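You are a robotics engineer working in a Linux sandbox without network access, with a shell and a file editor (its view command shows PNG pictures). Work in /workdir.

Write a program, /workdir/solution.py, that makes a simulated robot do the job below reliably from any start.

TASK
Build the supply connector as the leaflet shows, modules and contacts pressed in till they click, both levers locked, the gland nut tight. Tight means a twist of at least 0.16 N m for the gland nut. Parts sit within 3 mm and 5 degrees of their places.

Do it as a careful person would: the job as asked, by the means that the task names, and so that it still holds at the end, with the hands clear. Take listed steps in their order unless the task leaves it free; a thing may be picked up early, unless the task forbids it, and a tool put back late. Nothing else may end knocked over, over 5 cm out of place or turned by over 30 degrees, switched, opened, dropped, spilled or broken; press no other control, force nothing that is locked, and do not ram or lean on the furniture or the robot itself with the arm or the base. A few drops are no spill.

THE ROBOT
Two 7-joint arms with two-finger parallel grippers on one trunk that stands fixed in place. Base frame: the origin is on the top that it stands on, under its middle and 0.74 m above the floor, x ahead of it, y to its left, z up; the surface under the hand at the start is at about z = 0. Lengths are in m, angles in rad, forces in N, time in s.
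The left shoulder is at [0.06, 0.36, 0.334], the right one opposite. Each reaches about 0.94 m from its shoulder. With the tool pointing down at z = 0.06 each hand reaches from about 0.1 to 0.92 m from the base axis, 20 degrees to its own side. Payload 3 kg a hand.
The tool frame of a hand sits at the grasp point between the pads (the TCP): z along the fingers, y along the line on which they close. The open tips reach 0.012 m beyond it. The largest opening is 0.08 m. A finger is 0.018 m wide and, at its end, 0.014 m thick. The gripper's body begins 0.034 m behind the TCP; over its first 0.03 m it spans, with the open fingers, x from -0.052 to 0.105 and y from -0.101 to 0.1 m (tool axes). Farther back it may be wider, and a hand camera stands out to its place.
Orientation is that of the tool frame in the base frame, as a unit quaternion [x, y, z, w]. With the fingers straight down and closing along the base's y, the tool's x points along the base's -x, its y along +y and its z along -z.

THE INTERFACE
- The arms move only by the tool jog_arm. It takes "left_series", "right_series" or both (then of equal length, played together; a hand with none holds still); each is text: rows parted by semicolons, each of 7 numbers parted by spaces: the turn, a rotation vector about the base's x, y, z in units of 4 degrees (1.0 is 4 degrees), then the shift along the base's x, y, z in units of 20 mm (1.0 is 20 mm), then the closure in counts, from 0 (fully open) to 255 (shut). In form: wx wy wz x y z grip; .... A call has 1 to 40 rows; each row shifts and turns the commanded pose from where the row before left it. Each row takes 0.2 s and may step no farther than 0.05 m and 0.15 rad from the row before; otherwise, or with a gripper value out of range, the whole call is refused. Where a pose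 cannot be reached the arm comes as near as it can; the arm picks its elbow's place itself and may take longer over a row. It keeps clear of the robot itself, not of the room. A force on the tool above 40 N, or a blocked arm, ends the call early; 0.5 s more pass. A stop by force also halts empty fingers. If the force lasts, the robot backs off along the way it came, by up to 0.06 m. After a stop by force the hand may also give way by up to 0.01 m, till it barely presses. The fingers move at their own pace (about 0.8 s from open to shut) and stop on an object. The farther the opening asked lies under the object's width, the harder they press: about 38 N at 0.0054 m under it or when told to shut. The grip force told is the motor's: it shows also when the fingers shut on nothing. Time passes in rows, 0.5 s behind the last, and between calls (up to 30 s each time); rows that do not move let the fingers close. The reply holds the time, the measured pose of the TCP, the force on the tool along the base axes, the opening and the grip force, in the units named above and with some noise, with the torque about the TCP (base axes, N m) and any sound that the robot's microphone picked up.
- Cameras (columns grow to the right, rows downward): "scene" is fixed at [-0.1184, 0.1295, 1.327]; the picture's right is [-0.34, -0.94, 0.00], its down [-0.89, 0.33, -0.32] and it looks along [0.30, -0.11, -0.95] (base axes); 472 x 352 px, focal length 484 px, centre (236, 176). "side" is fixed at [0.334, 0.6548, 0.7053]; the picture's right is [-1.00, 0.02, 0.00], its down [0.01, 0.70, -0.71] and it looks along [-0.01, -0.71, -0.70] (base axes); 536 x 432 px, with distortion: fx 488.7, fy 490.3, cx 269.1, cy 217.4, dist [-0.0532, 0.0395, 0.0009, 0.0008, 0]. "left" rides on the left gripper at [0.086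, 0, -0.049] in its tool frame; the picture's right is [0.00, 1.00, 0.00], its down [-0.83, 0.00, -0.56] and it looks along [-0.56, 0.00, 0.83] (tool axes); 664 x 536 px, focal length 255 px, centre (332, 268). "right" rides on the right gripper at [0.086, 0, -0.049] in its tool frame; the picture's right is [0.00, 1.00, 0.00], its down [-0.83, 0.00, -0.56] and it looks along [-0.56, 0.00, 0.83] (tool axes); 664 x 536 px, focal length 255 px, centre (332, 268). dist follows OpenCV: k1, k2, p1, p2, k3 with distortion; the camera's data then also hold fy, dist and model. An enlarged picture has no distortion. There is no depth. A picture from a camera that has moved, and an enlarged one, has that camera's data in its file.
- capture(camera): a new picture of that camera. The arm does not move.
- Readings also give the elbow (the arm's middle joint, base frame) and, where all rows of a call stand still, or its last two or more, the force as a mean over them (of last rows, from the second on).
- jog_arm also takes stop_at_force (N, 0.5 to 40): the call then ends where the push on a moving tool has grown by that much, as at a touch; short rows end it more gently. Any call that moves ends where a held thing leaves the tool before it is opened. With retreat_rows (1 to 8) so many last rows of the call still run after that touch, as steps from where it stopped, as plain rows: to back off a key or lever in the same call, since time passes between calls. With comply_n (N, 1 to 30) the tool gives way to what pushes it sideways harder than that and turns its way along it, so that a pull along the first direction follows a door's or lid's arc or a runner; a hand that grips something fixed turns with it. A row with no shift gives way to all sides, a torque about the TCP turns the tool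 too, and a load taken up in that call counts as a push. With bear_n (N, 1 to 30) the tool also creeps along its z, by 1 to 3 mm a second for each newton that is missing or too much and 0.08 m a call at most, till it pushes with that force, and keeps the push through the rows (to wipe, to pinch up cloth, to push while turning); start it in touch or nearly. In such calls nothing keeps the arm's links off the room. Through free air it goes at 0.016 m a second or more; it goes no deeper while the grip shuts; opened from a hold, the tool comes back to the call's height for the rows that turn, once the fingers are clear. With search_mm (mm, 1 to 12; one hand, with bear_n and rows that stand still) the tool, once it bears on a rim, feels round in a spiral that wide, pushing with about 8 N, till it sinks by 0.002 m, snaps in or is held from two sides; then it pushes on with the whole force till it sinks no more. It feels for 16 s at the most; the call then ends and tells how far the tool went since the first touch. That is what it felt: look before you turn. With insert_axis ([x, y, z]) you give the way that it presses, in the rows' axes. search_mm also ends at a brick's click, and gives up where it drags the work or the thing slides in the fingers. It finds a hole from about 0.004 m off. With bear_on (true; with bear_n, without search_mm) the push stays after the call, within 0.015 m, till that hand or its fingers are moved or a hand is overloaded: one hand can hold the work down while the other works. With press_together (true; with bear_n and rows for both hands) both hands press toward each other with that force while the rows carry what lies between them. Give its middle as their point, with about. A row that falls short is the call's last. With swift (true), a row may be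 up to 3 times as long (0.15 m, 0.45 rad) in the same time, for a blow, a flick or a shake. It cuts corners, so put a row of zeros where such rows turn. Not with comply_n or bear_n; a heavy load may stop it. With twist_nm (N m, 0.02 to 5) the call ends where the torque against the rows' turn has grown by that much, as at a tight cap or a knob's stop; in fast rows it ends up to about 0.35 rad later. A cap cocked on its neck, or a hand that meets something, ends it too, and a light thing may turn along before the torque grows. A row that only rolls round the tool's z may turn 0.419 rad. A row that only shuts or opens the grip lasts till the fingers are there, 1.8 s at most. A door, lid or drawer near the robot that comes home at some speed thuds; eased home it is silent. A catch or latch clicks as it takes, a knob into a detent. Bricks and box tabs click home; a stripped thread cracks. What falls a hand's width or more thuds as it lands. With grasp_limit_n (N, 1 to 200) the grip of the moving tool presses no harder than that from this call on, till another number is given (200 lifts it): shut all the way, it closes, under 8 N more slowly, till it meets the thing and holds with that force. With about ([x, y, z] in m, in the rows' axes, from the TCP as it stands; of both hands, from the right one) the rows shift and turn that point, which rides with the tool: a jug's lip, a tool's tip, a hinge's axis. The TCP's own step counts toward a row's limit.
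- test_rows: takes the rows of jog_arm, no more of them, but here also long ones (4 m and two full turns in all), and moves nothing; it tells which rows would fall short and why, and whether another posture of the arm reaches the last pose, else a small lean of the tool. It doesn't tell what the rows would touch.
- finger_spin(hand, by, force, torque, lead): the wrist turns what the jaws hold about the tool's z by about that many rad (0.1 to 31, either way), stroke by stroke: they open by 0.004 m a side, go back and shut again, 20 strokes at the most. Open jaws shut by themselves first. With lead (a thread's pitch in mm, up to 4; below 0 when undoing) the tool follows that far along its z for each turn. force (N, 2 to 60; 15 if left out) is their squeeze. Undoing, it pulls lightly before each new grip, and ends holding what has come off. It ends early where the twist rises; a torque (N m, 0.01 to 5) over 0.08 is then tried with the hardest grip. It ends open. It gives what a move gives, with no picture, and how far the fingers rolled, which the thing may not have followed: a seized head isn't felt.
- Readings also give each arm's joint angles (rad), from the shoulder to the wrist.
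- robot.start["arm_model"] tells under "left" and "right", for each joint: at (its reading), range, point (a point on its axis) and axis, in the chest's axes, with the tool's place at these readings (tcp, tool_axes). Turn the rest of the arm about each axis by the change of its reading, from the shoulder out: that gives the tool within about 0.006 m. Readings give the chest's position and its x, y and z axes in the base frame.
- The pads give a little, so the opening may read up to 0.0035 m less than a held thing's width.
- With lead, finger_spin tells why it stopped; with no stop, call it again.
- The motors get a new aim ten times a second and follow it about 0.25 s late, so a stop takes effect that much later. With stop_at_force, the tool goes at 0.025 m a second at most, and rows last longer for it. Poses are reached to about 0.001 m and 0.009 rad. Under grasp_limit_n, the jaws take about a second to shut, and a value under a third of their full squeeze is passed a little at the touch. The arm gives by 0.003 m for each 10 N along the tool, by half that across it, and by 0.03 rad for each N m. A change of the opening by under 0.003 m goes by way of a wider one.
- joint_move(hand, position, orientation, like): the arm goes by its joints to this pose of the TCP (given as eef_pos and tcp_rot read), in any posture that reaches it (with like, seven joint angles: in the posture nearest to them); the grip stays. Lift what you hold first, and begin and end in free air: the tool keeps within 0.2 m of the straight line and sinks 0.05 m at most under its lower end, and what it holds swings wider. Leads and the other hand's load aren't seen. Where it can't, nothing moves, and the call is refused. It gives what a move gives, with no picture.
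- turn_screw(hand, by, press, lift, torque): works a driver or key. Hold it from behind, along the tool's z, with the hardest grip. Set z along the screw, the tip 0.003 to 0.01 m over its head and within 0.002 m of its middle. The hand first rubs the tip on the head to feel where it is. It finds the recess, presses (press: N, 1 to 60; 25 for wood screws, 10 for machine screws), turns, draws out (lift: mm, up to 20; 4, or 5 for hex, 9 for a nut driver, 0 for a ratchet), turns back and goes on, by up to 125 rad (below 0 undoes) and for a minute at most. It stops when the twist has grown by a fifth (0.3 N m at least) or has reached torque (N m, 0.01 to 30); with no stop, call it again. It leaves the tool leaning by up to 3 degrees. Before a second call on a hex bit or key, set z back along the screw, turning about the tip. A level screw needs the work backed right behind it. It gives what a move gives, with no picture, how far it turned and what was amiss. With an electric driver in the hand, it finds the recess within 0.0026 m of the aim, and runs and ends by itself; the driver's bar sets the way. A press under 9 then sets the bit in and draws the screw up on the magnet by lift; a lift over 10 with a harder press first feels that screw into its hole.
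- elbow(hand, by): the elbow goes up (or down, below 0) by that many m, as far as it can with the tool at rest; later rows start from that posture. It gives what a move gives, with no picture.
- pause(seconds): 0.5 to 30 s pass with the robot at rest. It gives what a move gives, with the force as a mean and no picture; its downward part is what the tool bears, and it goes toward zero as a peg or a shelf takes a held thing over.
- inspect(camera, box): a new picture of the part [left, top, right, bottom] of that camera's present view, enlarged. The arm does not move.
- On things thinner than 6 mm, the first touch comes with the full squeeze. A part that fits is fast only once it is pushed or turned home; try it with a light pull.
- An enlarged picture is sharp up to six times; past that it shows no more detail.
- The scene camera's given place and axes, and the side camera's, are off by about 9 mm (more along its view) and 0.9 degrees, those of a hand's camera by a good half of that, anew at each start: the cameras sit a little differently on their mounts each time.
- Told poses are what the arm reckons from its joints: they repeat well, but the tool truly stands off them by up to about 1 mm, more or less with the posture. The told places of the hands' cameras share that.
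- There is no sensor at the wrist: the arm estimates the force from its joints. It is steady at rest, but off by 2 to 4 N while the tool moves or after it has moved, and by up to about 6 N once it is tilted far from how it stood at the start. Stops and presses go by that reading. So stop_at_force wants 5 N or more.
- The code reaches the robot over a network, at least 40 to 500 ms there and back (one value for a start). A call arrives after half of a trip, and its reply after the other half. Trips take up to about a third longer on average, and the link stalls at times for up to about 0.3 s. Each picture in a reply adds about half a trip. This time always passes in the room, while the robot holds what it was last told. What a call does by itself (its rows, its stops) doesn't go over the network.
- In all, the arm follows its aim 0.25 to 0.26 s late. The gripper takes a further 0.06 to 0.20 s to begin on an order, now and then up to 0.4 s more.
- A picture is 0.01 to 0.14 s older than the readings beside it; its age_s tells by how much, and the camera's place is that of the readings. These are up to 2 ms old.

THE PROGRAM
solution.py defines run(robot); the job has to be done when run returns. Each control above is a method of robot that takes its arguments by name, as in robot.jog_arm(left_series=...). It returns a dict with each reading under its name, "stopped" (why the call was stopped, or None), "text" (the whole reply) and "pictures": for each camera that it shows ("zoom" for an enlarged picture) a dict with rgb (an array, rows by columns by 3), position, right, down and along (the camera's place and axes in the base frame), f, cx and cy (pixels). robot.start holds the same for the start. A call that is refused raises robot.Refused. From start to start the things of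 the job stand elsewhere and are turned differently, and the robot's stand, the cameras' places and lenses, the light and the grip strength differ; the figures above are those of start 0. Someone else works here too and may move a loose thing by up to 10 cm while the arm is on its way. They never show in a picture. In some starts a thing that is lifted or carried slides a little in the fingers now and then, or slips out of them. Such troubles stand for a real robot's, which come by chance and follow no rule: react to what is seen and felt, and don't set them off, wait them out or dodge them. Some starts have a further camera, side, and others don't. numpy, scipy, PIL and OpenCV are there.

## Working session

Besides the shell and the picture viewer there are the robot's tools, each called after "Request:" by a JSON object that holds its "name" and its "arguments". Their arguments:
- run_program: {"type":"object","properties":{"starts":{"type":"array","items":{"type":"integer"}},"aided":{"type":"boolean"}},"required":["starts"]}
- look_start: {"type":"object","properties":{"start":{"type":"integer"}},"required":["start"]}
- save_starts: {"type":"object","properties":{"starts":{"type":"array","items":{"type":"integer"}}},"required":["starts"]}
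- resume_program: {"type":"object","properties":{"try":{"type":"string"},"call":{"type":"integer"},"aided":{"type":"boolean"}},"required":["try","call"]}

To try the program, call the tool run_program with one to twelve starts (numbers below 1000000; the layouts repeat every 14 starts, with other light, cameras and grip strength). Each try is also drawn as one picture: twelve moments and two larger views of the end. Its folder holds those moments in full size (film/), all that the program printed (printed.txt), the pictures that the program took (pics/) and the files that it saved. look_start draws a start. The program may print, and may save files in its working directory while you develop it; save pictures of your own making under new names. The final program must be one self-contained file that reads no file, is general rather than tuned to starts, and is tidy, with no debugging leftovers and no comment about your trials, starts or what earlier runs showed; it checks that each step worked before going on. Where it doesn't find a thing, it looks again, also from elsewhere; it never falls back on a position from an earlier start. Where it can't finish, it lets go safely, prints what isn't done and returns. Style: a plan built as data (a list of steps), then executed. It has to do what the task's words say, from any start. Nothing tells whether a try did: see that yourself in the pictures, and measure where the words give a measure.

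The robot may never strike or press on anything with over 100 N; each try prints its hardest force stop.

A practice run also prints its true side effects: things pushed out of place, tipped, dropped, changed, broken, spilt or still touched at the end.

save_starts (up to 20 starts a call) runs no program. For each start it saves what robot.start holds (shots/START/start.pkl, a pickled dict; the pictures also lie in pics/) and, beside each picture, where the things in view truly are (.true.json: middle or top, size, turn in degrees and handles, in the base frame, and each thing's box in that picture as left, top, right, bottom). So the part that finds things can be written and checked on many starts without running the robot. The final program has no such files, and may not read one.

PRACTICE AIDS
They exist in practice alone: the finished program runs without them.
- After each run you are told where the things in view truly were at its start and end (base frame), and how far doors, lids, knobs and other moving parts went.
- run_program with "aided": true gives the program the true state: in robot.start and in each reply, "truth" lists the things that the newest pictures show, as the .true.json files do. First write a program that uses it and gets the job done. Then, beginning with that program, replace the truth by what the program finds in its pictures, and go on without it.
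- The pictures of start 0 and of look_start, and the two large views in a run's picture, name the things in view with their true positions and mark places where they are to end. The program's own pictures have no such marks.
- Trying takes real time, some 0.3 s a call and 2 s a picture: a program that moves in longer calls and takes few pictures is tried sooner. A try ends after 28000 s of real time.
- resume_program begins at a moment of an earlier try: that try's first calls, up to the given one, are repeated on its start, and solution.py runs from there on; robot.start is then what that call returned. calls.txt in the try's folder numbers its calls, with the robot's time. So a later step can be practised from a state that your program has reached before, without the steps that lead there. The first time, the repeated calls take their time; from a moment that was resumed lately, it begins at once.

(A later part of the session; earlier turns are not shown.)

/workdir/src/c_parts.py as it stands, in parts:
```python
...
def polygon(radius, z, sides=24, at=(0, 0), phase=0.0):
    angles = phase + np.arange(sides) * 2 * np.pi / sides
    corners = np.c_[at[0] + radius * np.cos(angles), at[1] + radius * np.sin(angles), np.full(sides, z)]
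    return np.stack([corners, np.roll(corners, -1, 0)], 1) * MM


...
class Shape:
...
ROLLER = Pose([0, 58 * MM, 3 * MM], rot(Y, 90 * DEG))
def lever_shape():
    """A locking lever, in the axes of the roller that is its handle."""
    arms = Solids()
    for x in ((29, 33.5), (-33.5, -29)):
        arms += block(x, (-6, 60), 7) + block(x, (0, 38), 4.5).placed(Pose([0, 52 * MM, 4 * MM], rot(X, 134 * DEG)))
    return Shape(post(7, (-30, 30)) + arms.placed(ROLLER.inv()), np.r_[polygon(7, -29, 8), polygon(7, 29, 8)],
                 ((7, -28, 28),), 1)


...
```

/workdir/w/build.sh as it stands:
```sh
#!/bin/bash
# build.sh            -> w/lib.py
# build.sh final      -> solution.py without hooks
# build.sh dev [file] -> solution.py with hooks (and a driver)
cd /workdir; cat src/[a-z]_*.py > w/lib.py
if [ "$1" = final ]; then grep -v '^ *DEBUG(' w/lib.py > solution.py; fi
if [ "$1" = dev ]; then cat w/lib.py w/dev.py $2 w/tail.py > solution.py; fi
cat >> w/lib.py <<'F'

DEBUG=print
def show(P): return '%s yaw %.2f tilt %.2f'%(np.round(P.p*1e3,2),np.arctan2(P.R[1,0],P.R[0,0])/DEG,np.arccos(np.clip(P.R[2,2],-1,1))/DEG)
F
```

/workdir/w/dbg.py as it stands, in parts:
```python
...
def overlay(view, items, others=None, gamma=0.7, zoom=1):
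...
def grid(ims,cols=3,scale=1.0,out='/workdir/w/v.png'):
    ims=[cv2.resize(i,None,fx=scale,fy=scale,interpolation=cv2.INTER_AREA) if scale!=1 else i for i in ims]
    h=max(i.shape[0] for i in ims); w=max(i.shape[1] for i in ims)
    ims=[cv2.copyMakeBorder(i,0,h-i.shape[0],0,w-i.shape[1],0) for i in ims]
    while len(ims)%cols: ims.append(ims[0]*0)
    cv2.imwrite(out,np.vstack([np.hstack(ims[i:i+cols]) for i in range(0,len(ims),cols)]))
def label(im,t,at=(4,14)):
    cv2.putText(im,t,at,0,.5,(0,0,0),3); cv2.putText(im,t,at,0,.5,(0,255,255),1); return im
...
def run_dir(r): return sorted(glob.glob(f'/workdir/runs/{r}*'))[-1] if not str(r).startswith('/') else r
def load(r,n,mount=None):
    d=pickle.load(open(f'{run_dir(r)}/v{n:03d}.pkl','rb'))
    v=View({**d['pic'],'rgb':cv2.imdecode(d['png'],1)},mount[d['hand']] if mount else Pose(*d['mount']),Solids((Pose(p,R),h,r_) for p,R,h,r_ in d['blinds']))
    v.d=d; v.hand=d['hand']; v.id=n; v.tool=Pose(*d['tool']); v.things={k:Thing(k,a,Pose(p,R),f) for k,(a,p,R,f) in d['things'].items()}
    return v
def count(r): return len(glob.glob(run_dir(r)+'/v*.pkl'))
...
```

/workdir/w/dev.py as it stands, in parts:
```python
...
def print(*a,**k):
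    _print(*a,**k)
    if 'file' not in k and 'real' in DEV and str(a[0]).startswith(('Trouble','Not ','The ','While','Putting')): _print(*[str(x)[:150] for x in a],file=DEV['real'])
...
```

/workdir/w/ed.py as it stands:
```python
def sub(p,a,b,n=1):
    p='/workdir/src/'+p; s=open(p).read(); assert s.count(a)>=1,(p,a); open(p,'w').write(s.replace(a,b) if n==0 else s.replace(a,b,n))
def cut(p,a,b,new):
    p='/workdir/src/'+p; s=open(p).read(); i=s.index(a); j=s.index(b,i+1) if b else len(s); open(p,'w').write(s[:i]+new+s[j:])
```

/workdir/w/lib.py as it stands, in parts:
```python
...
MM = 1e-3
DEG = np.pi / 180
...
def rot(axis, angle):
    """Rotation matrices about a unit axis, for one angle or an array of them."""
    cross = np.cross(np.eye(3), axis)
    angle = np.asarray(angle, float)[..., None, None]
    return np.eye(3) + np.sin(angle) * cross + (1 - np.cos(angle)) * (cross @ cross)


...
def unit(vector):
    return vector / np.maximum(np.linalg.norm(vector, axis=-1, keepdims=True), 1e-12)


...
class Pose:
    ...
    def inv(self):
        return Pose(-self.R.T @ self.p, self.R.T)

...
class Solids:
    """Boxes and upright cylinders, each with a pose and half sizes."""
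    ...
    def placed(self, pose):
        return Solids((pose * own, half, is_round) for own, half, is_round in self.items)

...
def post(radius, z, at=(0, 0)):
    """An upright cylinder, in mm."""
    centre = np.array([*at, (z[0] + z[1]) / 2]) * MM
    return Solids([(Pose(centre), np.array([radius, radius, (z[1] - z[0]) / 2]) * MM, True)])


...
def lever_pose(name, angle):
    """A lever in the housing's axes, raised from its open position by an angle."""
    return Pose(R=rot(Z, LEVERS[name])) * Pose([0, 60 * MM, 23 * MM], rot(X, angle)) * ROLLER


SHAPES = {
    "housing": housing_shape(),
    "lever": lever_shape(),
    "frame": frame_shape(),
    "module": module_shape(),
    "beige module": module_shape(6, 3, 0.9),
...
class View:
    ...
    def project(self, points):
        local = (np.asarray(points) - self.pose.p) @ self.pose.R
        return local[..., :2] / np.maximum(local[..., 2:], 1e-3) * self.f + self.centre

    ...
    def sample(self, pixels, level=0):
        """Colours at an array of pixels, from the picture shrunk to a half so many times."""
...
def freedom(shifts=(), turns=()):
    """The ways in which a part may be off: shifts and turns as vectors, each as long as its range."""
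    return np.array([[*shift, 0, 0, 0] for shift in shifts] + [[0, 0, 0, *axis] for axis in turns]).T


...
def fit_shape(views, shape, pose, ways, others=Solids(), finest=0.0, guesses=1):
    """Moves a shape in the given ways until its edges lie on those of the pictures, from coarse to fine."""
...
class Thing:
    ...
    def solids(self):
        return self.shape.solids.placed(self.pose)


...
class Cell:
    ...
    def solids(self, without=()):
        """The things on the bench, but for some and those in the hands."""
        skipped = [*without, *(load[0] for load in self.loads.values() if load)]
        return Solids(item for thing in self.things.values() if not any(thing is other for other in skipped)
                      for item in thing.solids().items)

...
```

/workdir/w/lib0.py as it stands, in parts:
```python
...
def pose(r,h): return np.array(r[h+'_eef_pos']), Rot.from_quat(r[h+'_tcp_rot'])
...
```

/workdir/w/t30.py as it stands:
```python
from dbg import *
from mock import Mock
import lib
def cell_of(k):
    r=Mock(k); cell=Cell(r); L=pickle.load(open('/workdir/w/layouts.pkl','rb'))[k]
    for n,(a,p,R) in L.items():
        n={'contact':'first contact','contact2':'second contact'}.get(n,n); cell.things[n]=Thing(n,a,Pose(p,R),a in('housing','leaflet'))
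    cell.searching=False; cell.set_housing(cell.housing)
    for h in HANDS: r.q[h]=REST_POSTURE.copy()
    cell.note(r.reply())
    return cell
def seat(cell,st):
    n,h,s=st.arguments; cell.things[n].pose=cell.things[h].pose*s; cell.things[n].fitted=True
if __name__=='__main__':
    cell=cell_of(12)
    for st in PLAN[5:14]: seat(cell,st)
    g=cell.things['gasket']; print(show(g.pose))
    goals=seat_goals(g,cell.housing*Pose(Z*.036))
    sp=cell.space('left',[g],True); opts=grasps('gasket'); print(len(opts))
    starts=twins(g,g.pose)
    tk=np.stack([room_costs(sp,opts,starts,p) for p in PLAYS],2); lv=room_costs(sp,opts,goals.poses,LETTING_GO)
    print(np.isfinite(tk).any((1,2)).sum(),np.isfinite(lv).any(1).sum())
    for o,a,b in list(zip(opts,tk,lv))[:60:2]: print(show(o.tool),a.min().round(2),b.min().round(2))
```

View /workdir/w/v.png

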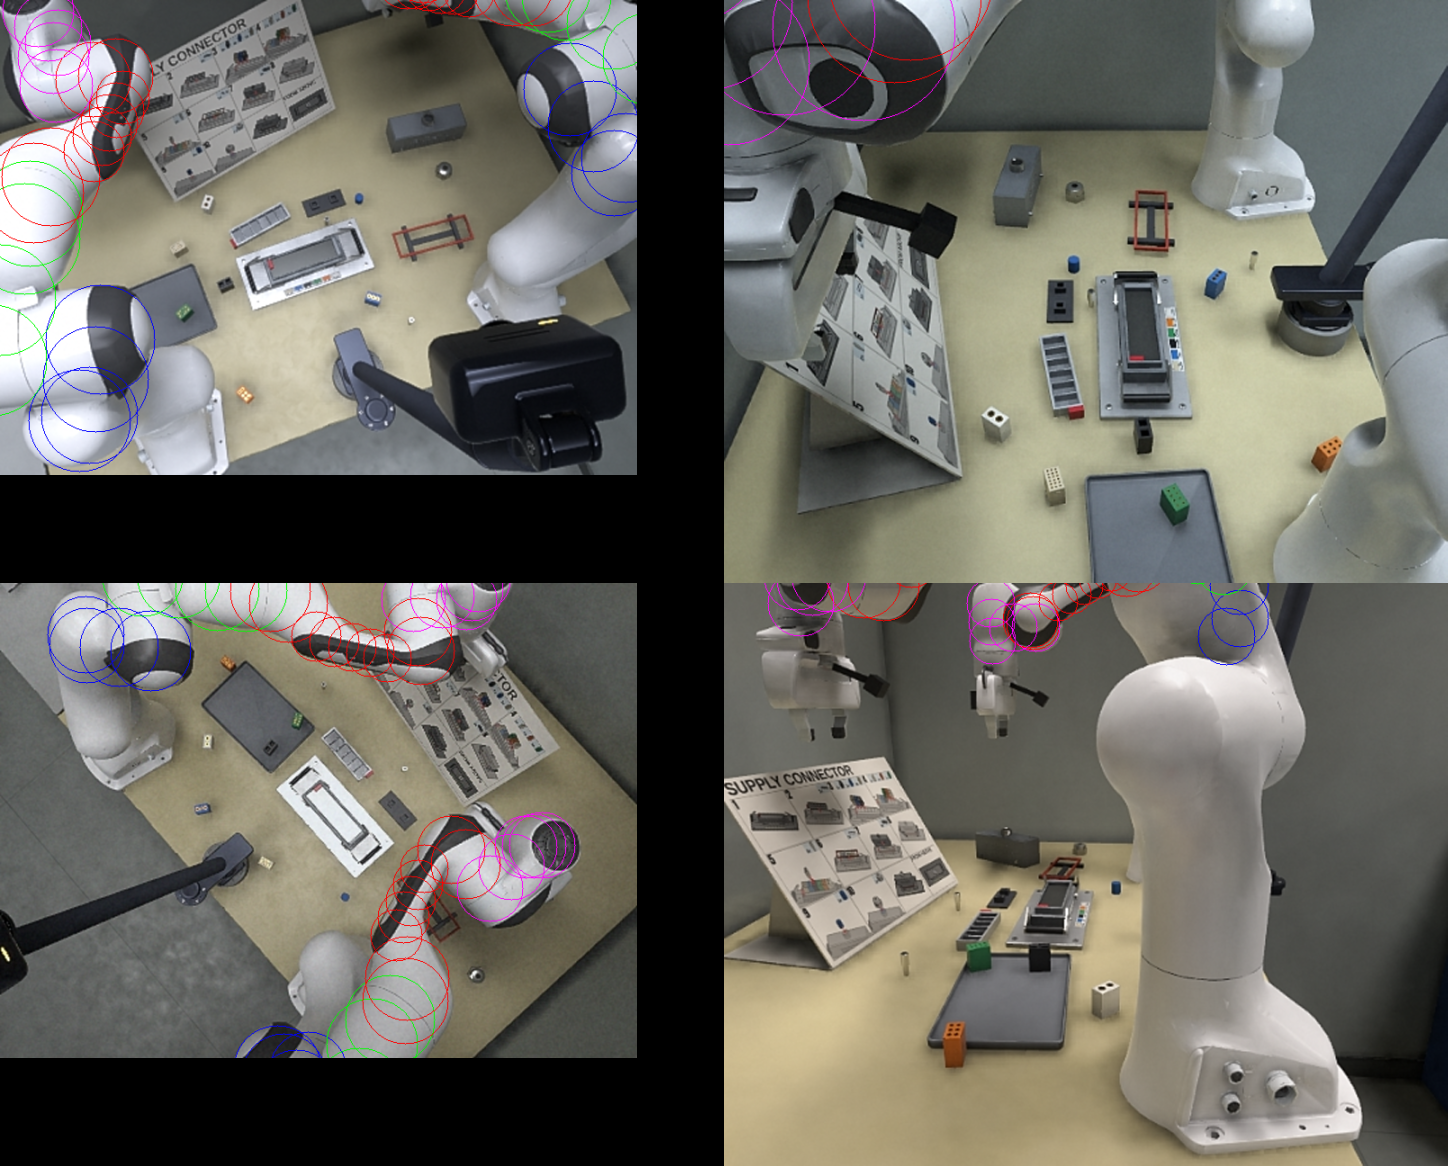

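```bash
cd /workdir && sed -n '/the hood on the housing 0/,/the hood on the housing 1/p' runs/039_start54/calls.log | grep -v "^right_\|^chest\|^stops" | cut -c1-250 | sed 's/stops so far: 1, the hardest at 40 N//' | sed -n '12,48p'
```

```text
440 t=681.8 jog_arm right {'right_series': 5} p [ 374.4 -474.6   93.9] F [-0.8, -1.8, -0.6] open 71.5 g 0.0  
441 t=684.5 jog_arm right {'right_series': 10, 'stop_at_force': 8} p [ 374.1 -474.3   55.6] F [0.2, -2.0, 0.3] open 71.5 g 0.1  
442 t=686.0 jog_arm right {'right_series': 1, 'grasp_limit_n': 200} p [ 374.1 -474.2   55.6] F [-0.8, -1.9, 0.1] open 55.4 g 32.6  
gripped 55.4 [-0.4943  0.0204  0.2218]
443 t=687.7 jog_arm right {'right_series': 5} p [ 374.  -474.3  110.9] F [-1.2, -0.6, -5.0] open 55.4 g 32.7  
444 t=687.7 inspect right {'box': [0, 0, 664, 536]} p [ 374.  -474.3  110.9] F [-1.2, -0.6, -5.0] open 55.4 g 32.7  
     view 148
held hood moved [ 0.4 -0.1  0.1] [-0.1 -0.1  0. ] 0.77 232
445 t=689.7 joint_move right {} p [ 450.1 -442.1  184.3] F [-0.5, -1.3, -4.3] open 55.4 g 33.5 q [-0.262, -0.223, 0.061, 2.812, -0.098, 0.414, 0.07] drift 0.01 
446 t=691.4 joint_move right {} p [ 404.2 -223.2  179.5] F [0.8, -0.8, -4.2] open 55.4 g 32.6 q [0.199, -0.283, 0.208, 2.857, 0.056, 0.489, -0.342] drift 0.02 
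447 t=693.0 joint_move right {} p [255.2 -80.1 173.3] F [0.6, -0.8, -3.2] open 55.4 g 33.1 q [0.672, -0.34, 0.337, 2.899, 0.208, 0.571, -0.75] drift 0.03 
448 t=693.0 inspect right {'box': [0, 0, 664, 536]} p [255.2 -80.1 173.3] F [0.6, -0.8, -3.2] open 55.4 g 33.1  
     view 149
held hood moved [ 0.1 -0.1 -0. ] [ 0.1 -0.   0. ] 0.67 233
449 t=693.0 inspect right {'box': [119, 0, 522, 325]} p [255.7 -80.3 173.6] F [0.6, -0.8, -3.2] open 55.4 g 33.1  
     view 150
host housing [255.64 -79.52  -0.15] yaw -0.02 tilt 0.00 moved [ 0.2  0.3 -0.2] 0.86 57
450 t=696.0 jog_arm right {'right_series': 8} p [255.  -79.3 116.7] F [-0.9, -0.8, -2.4] open 55.4 g 32.7  
451 t=697.5 jog_arm right {'right_series': 4} p [255.9 -80.1 116.9] F [-0.6, -0.8, -2.3] open 55.4 g 33.0  
452 t=699.0 jog_arm right {'right_series': 4} p [255.9 -80.1 116.9] F [-0.7, -0.8, -2.4] open 55.4 g 33.3  
453 t=699.0 inspect right {'box': [0, 0, 664, 536]} p [255.9 -80.1 116.9] F [-0.7, -0.8, -2.4] open 55.4 g 33.3  
     view 151
held hood moved [-0.  0.  0.] [-0. -0.  0.] 0.69 233
454 t=699.0 inspect right {'box': [88, 0, 547, 370]} p [256.4 -80.4 116.9] F [-0.7, -0.8, -2.4] open 55.4 g 33.3  
     view 152
host housing [255.84 -79.72  -0.47] yaw 0.00 tilt 0.00 moved [ 0.4  0.1 -0.5] 0.93 45
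455 t=701.2 jog_arm right {'right_series': 4} p [255.4 -79.7 109.4] F [-0.3, 0.2, 0.1] open 55.4 g 33.0  
456 t=702.7 jog_arm right {'right_series': 4} p [255.4 -79.8 109.4] F [-0.4, 0.3, 0.0] open 55.4 g 33.4  
457 t=704.2 jog_arm right {'right_series': 4} p [256.4 -79.8 108.7] F [-2.7, 0.0, 0.8] open 55.4 g 32.7  
458 t=705.6 jog_arm right {'right_series': 8, 'stop_at_force': 10} p [256.4 -78.9 107. ] F [0.8, 1.3, -2.9] open 55.4 g 33.0   | stopped in row 4 (right hand): the force on the tool changed by as much as was asked;
459 t=707.1 pause right {'seconds': 0.8} p [256.3 -78.9 107.1] F [0.3, 1.1, -2.8] open 55.4 g 33.1  
in [0.3 0.8 9.8] [ 0.3  1.1 -2.8] lift 0.0
460 t=718.4 jog_arm right {'right_series': 4, 'bear_n': 10, 'search_mm': 4, 'insert_axis': [0.0, 0.0, -1.0]} p [253.9 -74.2 104.2] F [1.3, -0.7, -3.6] open 55.4 g 33.1  the right tool went since the first touch: [-0.0021, 0.0048, -0.0027] | stops so 
461 t=719.9 pause right {'seconds': 0.8} p [253.9 -74.4 104.2] F [0.6, -0.8, -3.3] open 55.4 g 32.6  
search [-2.1  5.3  6.9] [ 0.6 -0.8 -3.3] 1, -0.05]
462 t=721.1 jog_arm right {'right_series': 3} p [253.9 -74.4 118.1] F [-0.4, -0.9, -4.3] open 55.4 g 33.0  
463 t=721.1 inspect right {'box': [0, 0, 664, 536]} p [253.9 -74.4 118.1] F [-0.4, -0.9, -4.3] open 55.4 g 33.0  
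```

```bash
cd /workdir/w && python - <<'E'
from dbg import *
ims=[label(load('039',n).rgb[...,::-1].copy(),str(n)) for n in (143,144,145,146,150,152)]
grid(ims,3,.75)
E
```

```text
(no output)
```

View /workdir/w/v.png

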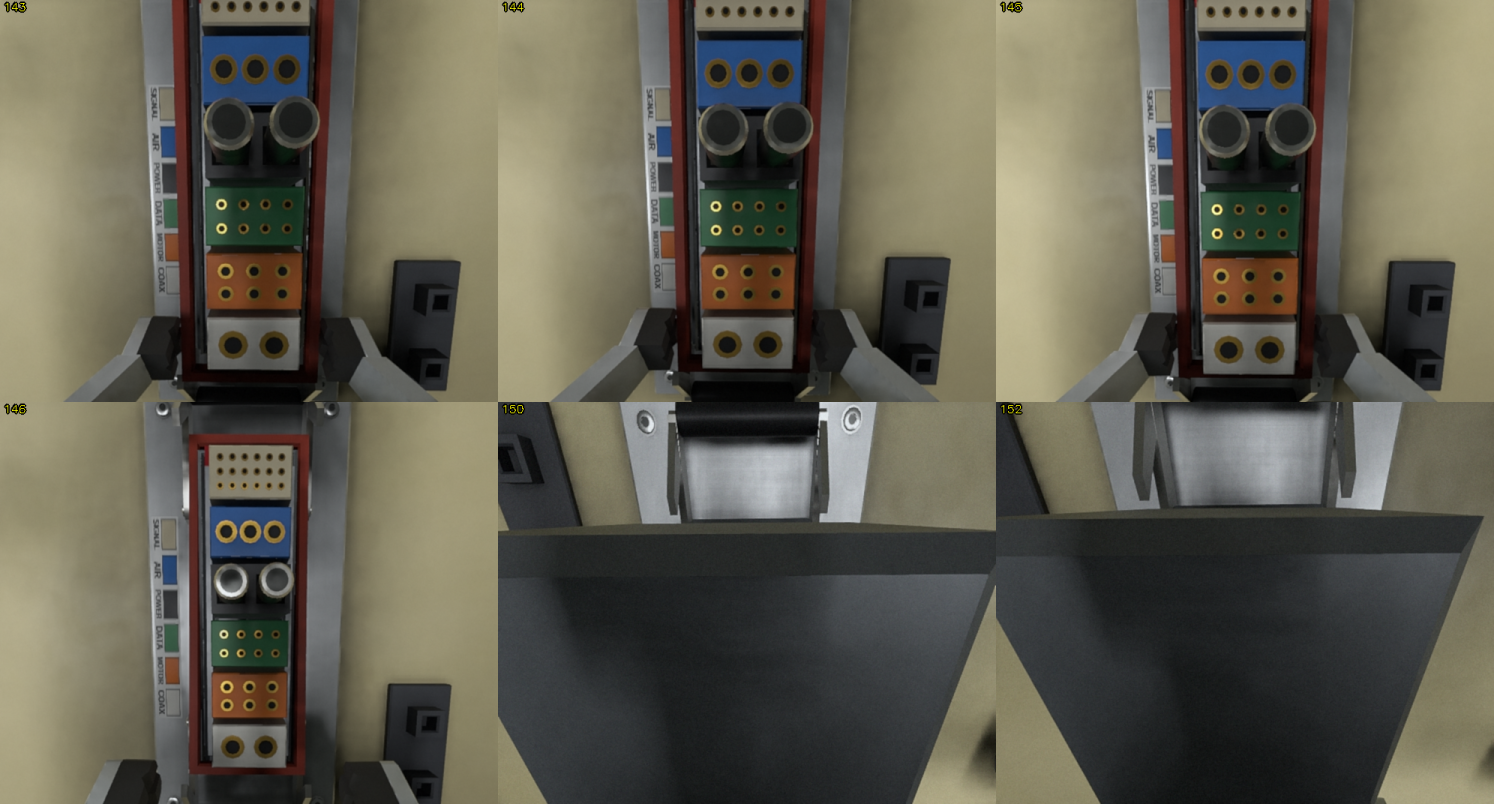

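```bash
cd /workdir/w && cat > t44.py <<'E'
from dbg import *
v=load('039',146); S=SHAPES['gasket']
T=v.things; oth=Solids(i for n,t in T.items() if n!='gasket' for i in t.solids().items)
H=fit_shape([v],SHAPES['housing'],T['housing'].pose,freedom([X * 2.5 * MM, Y * 2.5 * MM, Z * 0.7 * MM], [Z * DEG]),Solids(i for n,t in T.items() if n not in('gasket','housing') for i in t.solids().items),guesses=2).pose
seat=H*Pose(Z*.036); ims=[]
for a,b in ((0,0),(12,0),(0,12),(12,12),(6,0),(0,6)):
    P=seat*Pose(Z*(a+b)/2*MM,rot(X,(a-b)/160))
    f=fit_shape([v],S,P,freedom([X*MM,Y*1.5*MM,Z*2*MM],[X*DEG,Y*2*DEG,Z*DEG]),oth)
    print(a,b,'%.2f %d'%(f.share,f.amount),(seat.inv()*f.pose)(np.array([[0,.08,0],[0,-.08,0],[.026,0,0],[-.026,0,0]])).ravel()*1e3)
    ims.append(overlay(v,[(S,f.pose)],oth,zoom=1.5)[:,250:700])
grid(ims[:3],3)
E
python t44.py
```

```text
0 0 0.53 151 [  0.7522  79.3504   0.651   -1.6276 -80.6314   1.0427  25.5381  -1.0294  -0.2036 -26.4136  -0.2515   1.8974]
12 0 0.47 224 [  0.2707  79.1625   8.751   -0.6999 -80.6282   0.6266  25.784   -0.8791   4.4584 -26.2132  -0.5866   4.9192]
0 12 0.54 219 [  0.5466  80.8541  -0.9498   0.553  -78.549   12.8579  26.5496   1.1615   6.0455 -25.4501   1.1435   5.8627]
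12 12 0.45 276 [  0.0792  81.5153   8.1482   1.6739 -78.394   13.2957  26.8401   1.7758   9.3625 -25.087    1.3455  12.0814]
6 0 0.54 159 [  1.2583  78.3942   3.2407  -1.8926 -81.5235  -0.8111  25.6677  -2.0579   0.4771 -26.302   -1.0714   1.9525]
0 6 0.54 218 [  0.5433  80.8535  -0.9491   0.5582 -78.5488  12.8678  26.5506   1.1615   6.0376 -25.4491   1.1431   5.8811]
```

View /workdir/w/v.png

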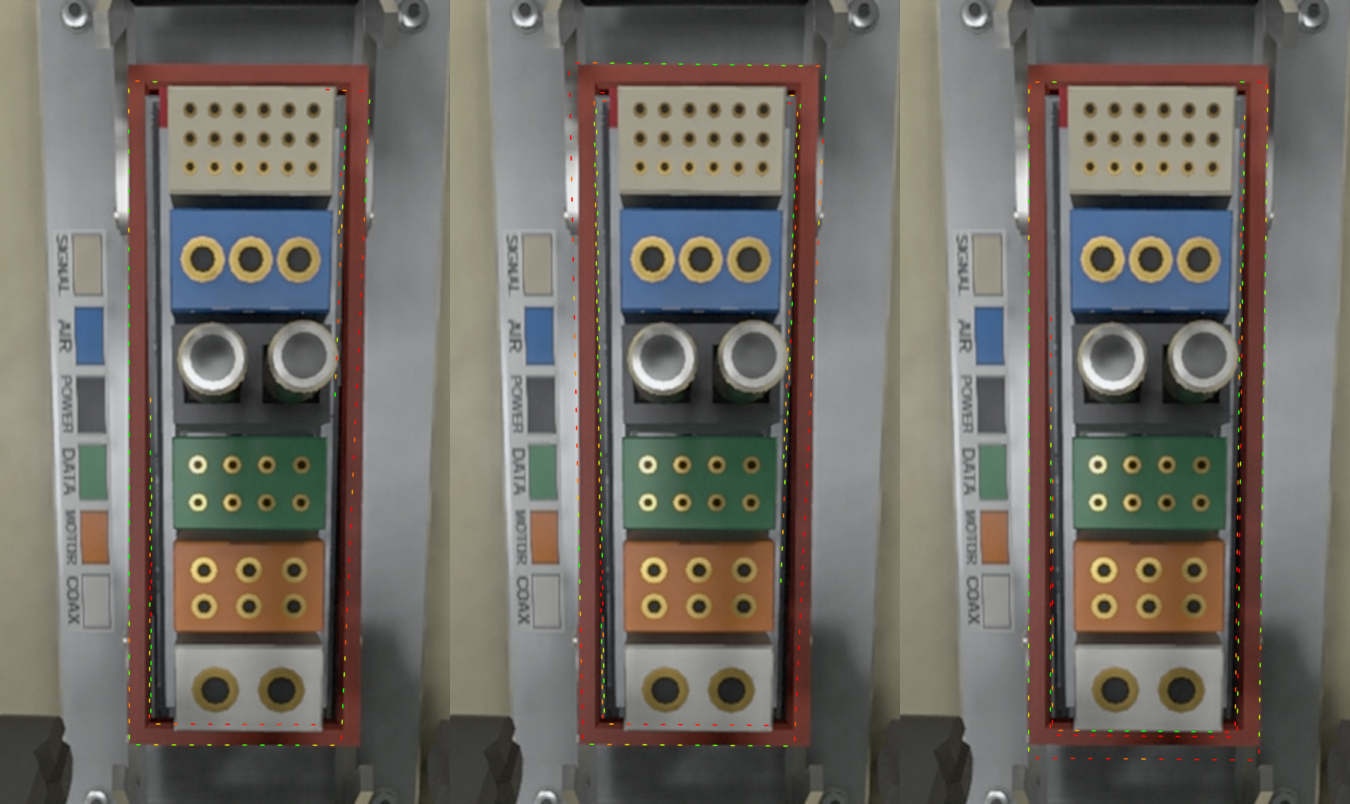

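```bash
cd /workdir/w && python - <<'E'
from dbg import *
ns=[n for n in range(123,123+count('039')) if 'lever_angle' in pickle.load(open(f'{run_dir("039")}/v{n:03d}.pkl','rb'))['caller']]
ims=[]
for n in ns:
    v=load('039',n); ims.append(label((255*(v.rgb[...,::-1]/255.)**.7).astype(np.uint8),'%d %s'%(n,v.hand)))
grid(ims,4,.55)
E
sed -n '/locking the left lever 0/,/the plug in the hood 0/p' ../runs/039_start54/calls.log | grep -v "^right_\|^chest\|^stops\|inspect\|joint_move\|view\|host" | cut -c1-200 | sed 's/stops so far: 1, the hardest at 40 N//' | head -40
```

```text
===== locking the left lever 0 step 16 cpu 23
610 t=997.1 jog_arm right {'right_series': 1, 'grasp_limit_n': 200} p [254.4 -77.5 154.4] F [-0.5, -1.2, -0.8] open 80.1 g 0.0  
lever left lever 11.1 [np.float64(0.39), np.float64(0.39), np.float64(0.43), np.float64(0.38), np.float64(0.39), np.float64(0.08), np.float64(0.08)] 55
614 t=1003.4 jog_arm right {'right_series': 4} p [255.   51.9  71.6] F [-0.7, -0.3, 0.1] open 80.1 g 0.0  
615 t=1004.9 jog_arm right {'right_series': 4} p [254.9  51.9  71.5] F [-0.8, -0.5, 0.1] open 80.1 g 0.1  
616 t=1006.4 jog_arm right {'right_series': 4} p [254.7  51.   71.6] F [-0.7, -0.5, -0.2] open 80.1 g 0.0  
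617 t=1008.9 jog_arm right {'right_series': 9, 'stop_at_force': 8} p [255.5  36.9  39.4] F [-0.6, -0.3, 0.7] open 80.1 g 0.1  
618 t=1010.5 jog_arm right {'right_series': 1} p [255.4  36.8  39.3] F [-1.0, -0.5, 0.6] open 66.8 g 32.9  
619 t=1014.4 jog_arm right {'right_series': 16, 'stop_at_force': 30} p [255.1  16.   76.4] F [2.2, 4.1, 5.6] open 66.8 g 32.9  
swung [ 0.1 -0.1  4.9] [2.2 4.1 5.6] 0.0668
620 t=1016.3 jog_arm right {'right_series': 1} p [255.1  15.6  76.7] F [0.9, -0.6, -0.9] open 80.1 g 0.0  
621 t=1018.2 jog_arm right {'right_series': 6} p [255.3  29.9 109.6] F [-0.1, -1.4, -0.3] open 80.1 g 0.0  
lever left lever 35.4 [np.float64(0.18), np.float64(0.18), np.float64(0.22), np.float64(0.37), np.float64(0.47), np.float64(0.36), np.float64(0.43)] 59
Trouble with locking the left lever: the left lever is not locked
623 t=1020.2 jog_arm right {'right_series': 5} p [254.7  29.7 159.1] F [-0.4, -0.5, -1.0] open 80.1 g 0.1  
STATE 16_1 call 623
===== locking the left lever 1 step 16 cpu 23
624 t=1021.8 jog_arm right {'right_series': 1, 'grasp_limit_n': 200} p [254.7  29.7 158.9] F [-0.2, -0.7, -0.8] open 80.1 g 0.0  
lever left lever -3.3 [np.float64(0.73), np.float64(0.75), np.float64(0.77), np.float64(0.26), np.float64(0.31), np.float64(0.44), np.float64(0.52)] 49
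630 t=1032.2 jog_arm right {'right_series': 7} p [255.2  53.9  60.6] F [-0.5, 0.0, 0.8] open 80.1 g 0.1  
631 t=1034.7 jog_arm right {'right_series': 9, 'stop_at_force': 8} p [254.7  39.   29. ] F [0.2, -1.5, 0.8] open 80.1 g 0.1  
632 t=1036.4 jog_arm right {'right_series': 1} p [254.8  39.   29. ] F [0.0, -1.5, 0.9] open 0.0 g 22.9  
633 t=1037.9 jog_arm right {'right_series': 1} p [254.8  39.   28.9] F [0.1, -1.6, 0.9] open 79.6 g 0.0  
634 t=1039.8 jog_arm right {'right_series': 6} p [255.1  56.1  65. ] F [0.3, -1.0, -0.8] open 79.6 g 0.0  
lever left lever 47.0 [np.float64(0.47), np.float64(0.46), np.float64(0.47), np.float64(0.22), np.float64(0.49), np.float64(0.38), np.float64(0.45)] 65
STATE 17_0 call 635
===== locking the right lever 0 step 17 cpu 24
639 t=1046.0 jog_arm left {'left_series': 1, 'grasp_limit_n': 200} p [534.6 360.1 847. ] F [-0.5, -1.0, -1.1] open 80.1 g 0.1  
lever right lever -2.9 [np.float64(0.48), np.float64(0.44), np.float64(0.3), np.float64(0.29), np.float64(0.31), np.float64(0.3), np.float64(0.04)] 53
644 t=1056.2 jog_arm left {'left_series': 5} p [ 254.9 -214.9   60.5] F [-0.5, -0.9, 1.4] open 80.1 g 0.1  
645 t=1057.7 jog_arm left {'left_series': 4} p [ 254.2 -214.6   60.3] F [-1.0, -1.1, 1.7] open 80.1 g 0.0  
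646 t=1060.2 jog_arm left {'left_series': 9, 'stop_at_force': 8} p [ 253.7 -200.1   28.7] F [-1.0, -1.0, 1.5] open 80.1 g 0.1  
647 t=1061.8 jog_arm left {'left_series': 1} p [ 255.  -200.1   28.7] F [1.5, -3.0, 1.2] open 66.8 g 32.8  
648 t=1065.7 jog_arm left {'left_series': 16, 'stop_at_force': 30} p [ 254.9 -179.3   68.7] F [3.7, -20.9, -18.0] open 66.8 g 32.8  
swung [ 0.5 -0.7 -2.1] [  3.7 -20.9 -18. ] 0.0668
649 t=1067.2 jog_arm left {'left_series': 1} p [ 254.9 -179.3   68.7] F [-1.2, -1.0, 0.0] open 80.1 g 0.0  
650 t=1069.1 jog_arm left {'left_series': 6} p [ 254.2 -192.   110. ] F [-1.9, -2.0, 1.5] open 80.1 g 0.0  
lever right lever 34.6 [np.float64(0.27), np.float64(0.29), np.float64(0.38), np.float64(0.33), np.float64(0.52), np.float64(0.65), np.float64(0.41)] 58
Trouble with locking the right lever: the right lever is not locked
652 t=1071.2 jog_arm left {'left_series': 5} p [ 254.1 -191.5  159.9] F [-0.4, -1.2, 1.1] open 80.1 g 0.0  
```

View /workdir/w/v.png

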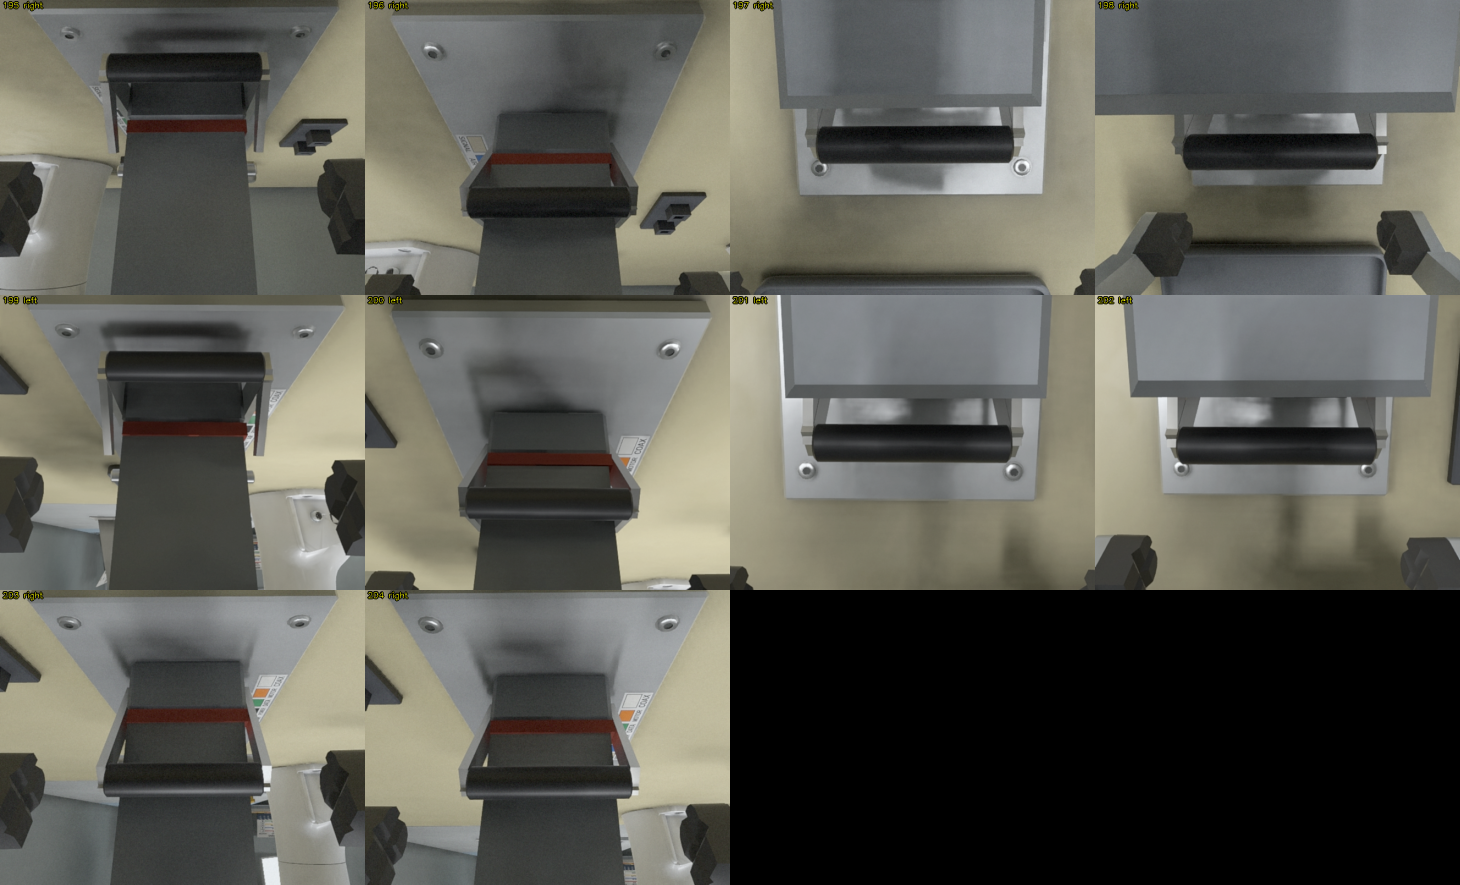

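```bash
cd /workdir/w && cat > t45.py <<'E'
from dbg import *
def roller_contrast(view, pose):
    axis = pose.R[:, 2]
    across = unit(np.cross(axis, view.pose.p - pose.p))
    def shade(alongs, asides):
        points = pose.p + np.array([a * axis + b * across for a, b in product(alongs, asides)]) * MM
        return np.log(view.sample(view.project(points)[None]).mean() + 10)
    length = np.linspace(-24, 24, 9)
    steps = [shade(length, [side * 8.7]) - shade(length, [side * 5.3]) for side in (1, -1)]
    steps += [shade([side * 31.5], [-3, 0, 3]) - shade([side * 26.5], [-3, 0, 3]) for side in (1, -1)]
    return np.tanh(np.array(steps) / 0.4).mean()
for n in range(195,205):
    v=load('039',n); name='left lever' if n<199 else 'right lever'
    T=v.things; oth=Solids(i for k,t in T.items() if k!='housing' for i in t.solids().items)
    H=fit_shape([v],SHAPES['housing'],T['housing'].pose,freedom([X * 2.5 * MM, Y * 2.5 * MM, Z * 0.7 * MM], [Z * DEG]),oth,guesses=2).pose
    A=np.arange(-4,53,2)
    s=np.array([roller_contrast(v,H*lever_pose(name,a*DEG)) for a in A])
    print(n,A[s.argmax()],(s*10).round().astype(int))
E
python t45.py
```

```text
195 0 [-1  4  8  7  3  4  4  6  5  0  4  5  3  3  2  4  5  2  1  2  2  1  3  1  2  0  0 -1  0]
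196 48 [1 1 1 1 0 0 1 2 3 2 3 2 3 1 0 3 1 0 1 0 3 6 2 4 3 6 7 7 7]
197 48 [ 2  2  1  1 -2 -4 -4 -4 -4 -4 -4 -3 -3 -2  0  0  0  2  0 -1 -1 -3 -4  4  7  9 10  8  5]
198 48 [ 0  0  0  0  0  0  0  0  1  2  2  2  2  2  2  1  0 -3 -4 -4 -4 -3 -3  1  3  5  8  8  6]
199 4 [ 2 -2  1  4  6  3  4  4  4  6  5  5  4  1  2  3  5  3  2  0  3  3  1 -2  2  0  3  3  2]
200 50 [ 1  1  1  1  1  2  3  2  2  3  3  3  1  0 -2  0  3  2  2  3  3  6  5  5  4  2  5  7  5]
201 48 [-1 -2 -2 -2 -2 -2 -2 -3 -3 -3 -3 -3 -3 -2  0  2  2  2  2 -1 -4 -4 -4  0  7  7 10  8  6]
202 48 [ 1  1  0 -1 -2 -3 -3 -3 -3 -3 -3 -3 -2 -1  0  0 -1 -1  1  0 -3 -7 -7  1  5  6  8  8  5]
203 44 [ 2  5  5  4  3  3  3  4  1 -1  1  3  3  3  1  3  5  4  3  1  3  4  5  7  7  5  4  7  4]
204 50 [ 2  2  3  5  4  3  3  2  3  3 -1 -1  3  2  1  3  5  6  3  2  4  4  6  7  4  1  6  7  2]
```

```bash
cd /workdir/w && cat >> t45.py <<'E'
ims=[]
for n,a in ((195,0),(199,0),(196,48),(200,48),(203,48),(201,48)):
    v=load('039',n); name='left lever' if n<199 else 'right lever'
    T=v.things; oth=Solids(i for k,t in T.items() if k!='housing' for i in t.solids().items)
    H=fit_shape([v],SHAPES['housing'],T['housing'].pose,freedom([X * 2.5 * MM, Y * 2.5 * MM, Z * 0.7 * MM], [Z * DEG]),oth,guesses=2).pose
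    ims.append(overlay(v,[(SHAPES['lever'],H*lever_pose(name,a*DEG)),(SHAPES['housing'],H)],T['hood'].solids(),gamma=.5))
grid(ims,3,.8)
E
python t45.py >/dev/null
```

```text
(no output)
```

View /workdir/w/v.png

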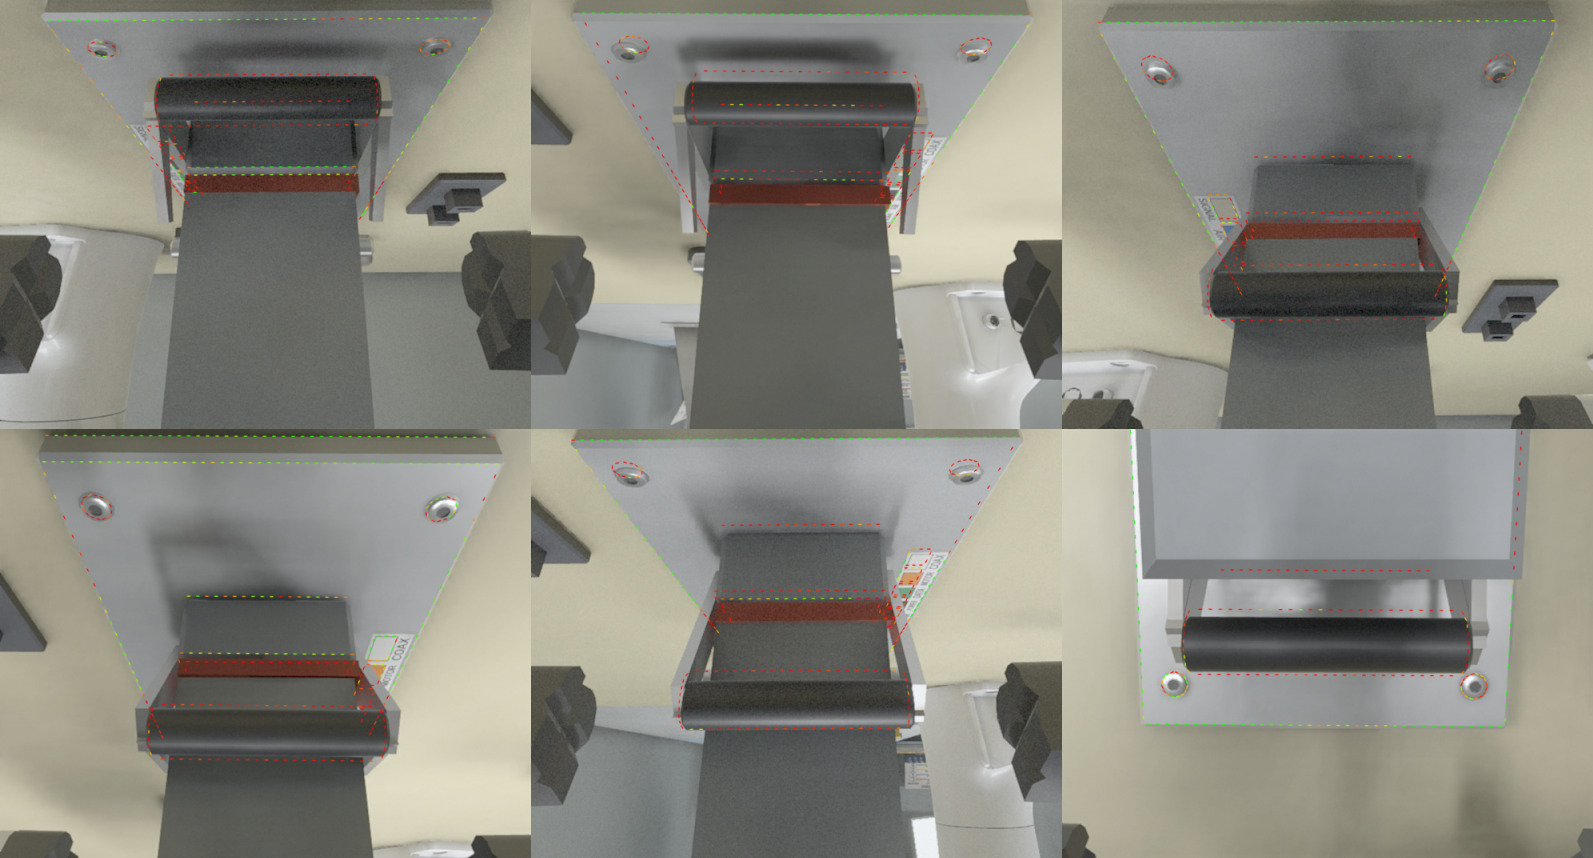

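```bash
cd /workdir/w && python - <<'E'
from ed import *
sub('c_parts.py','''    return Shape(post(7, (-30, 30)) + arms.placed(ROLLER.inv()), np.r_[polygon(7, -29, 8), polygon(7, 29, 8)],
                 ((7, -28, 28),), 1)''','''    return Shape(post(5.8, (-30, 30)) + arms.placed(ROLLER.inv()), np.r_[polygon(5.8, -29, 8), polygon(5.8, 29, 8)],
                 ((5.8, -28, 28),), 1)''')
E
./build.sh; sed -i 's/side \* 8.7/side * 7.6/; s/side \* 5.3/side * 4.2/' t45.py; python t45.py; cat t31.py
```

```text
195 0 [ 2  6  8  4  3  3  4  5  5  2  3  4  4  3  3  7  3  1  1  2  1  1  3  1  2  0  0 -1  0]
196 48 [1 1 1 1 1 0 0 2 2 2 3 3 3 1 0 0 1 0 1 3 3 3 3 4 4 3 9 9 5]
197 48 [ 1  0 -1 -1 -1 -1 -2 -3 -4 -5 -5 -5 -4 -3  0  1  2  3  2  2  0 -3 -4  2  6 10 10  8  4]
198 48 [ 2  2  2  0  0  0 -1 -1 -1 -1 -1  0  0  0  0  0  0 -1 -2 -4 -4 -3 -2 -1  5  5  9  7  2]
199 12 [ 2  2  4  3  5  2  2  4  6  6  5  4  3  3  2  2  4  3  1  1  2  2  1 -1  2  1  3  3  2]
200 44 [ 2  2  1  1  0  1  2  3  3  3  4  4  2 -1 -1 -2  2  2  3  5  4  5  3  6  7  3  3  5  5]
201 48 [-2 -2 -2 -2 -2 -2 -2 -2 -2 -2 -2 -2 -2 -2 -2 -1  1  2  2  1 -1 -3 -4 -1  4  8 10  8  3]
202 50 [ 0 -1 -2 -2 -2 -2 -3 -3 -3 -3 -3 -4 -4 -4 -3 -1  0 -1  2  2 -1 -6 -7  0  2  7  8  9  3]
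203 46 [2 3 5 4 4 3 4 4 1 0 0 2 3 3 2 3 4 3 3 2 3 5 4 6 7 8 7 5 4]
204 42 [ 3  2  2  4  4  4  3  3  3  3  0 -2  1  3  1  2  6  6  4  2  2  4  4  7  6  4  5  6  2]
from t30 import *
import time,sys
lib.DEBUG=lambda *a:None
for k in map(int,sys.argv[1:]):
    cell=cell_of(k); out=[]
    for st in PLAN[5:]:
        if st.action is not fit_part: continue
        n,h,s=st.arguments; th=cell.things[n]; t=time.time(); txt=''
        for _ in range(3):
            goals=seat_goals(th,cell.things[h].pose*s); pk=plan_pick(cell,th,goals)
            if pk: 
                g=pk.grasp; cell.loads[pk.hand]=th,g.tool.inv(); th.width=g.width; cell.now[pk.hand+'_opening']=g.width
                cell.robot.q[pk.hand]=pk.postures[0]; cell.now[pk.hand+'_joint angles']=pk.postures[0]
                num,q=plan_delivery(cell,pk.hand,goals); cell.loads[pk.hand]=None; cell.robot.q[pk.hand]=REST_POSTURE; cell.note(cell.robot.reply())
                lean=np.arccos(-g.tool.R[2,2])/DEG
                txt+='%s%d/w%d+%d/l%s'%(pk.hand[0],round(lean),g.width*1e3,round((pk.opening-g.width)*1e3),'X' if num is None else '%.0f'%((goals.poses[num].p[2]-(cell.things[h].pose*s).p[2])*1e3)); break
            goals=free_spots(cell,th)
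            for nd in NUDGES:
                pk=plan_pick(cell,th,goals,nd)
                if pk: break
            if not pk: txt+='IMPOSSIBLE'; break
            g=pk.grasp; cell.loads[pk.hand]=th,g.tool.inv(); th.width=g.width; cell.now[pk.hand+'_opening']=g.width
            num,q=plan_delivery(cell,pk.hand,goals); cell.loads[pk.hand]=None; cell.note(cell.robot.reply())
            txt+='s%d,%d'%(round(nd.skew/DEG),nd.offset*1e3)+'RE[%s%d/w%d+%d]'%(pk.hand[0],round(np.arccos(-g.tool.R[2,2])/DEG),g.width*1e3,round((pk.opening-g.width)*1e3)); th.pose=goals.poses[num]
        out.append('%s:%s%s'%(n[:4],txt,'(%ds)'%(time.time()-t) if time.time()-t>3 else '')); seat(cell,st)
    print(k,' '.join(out),flush=True)
```

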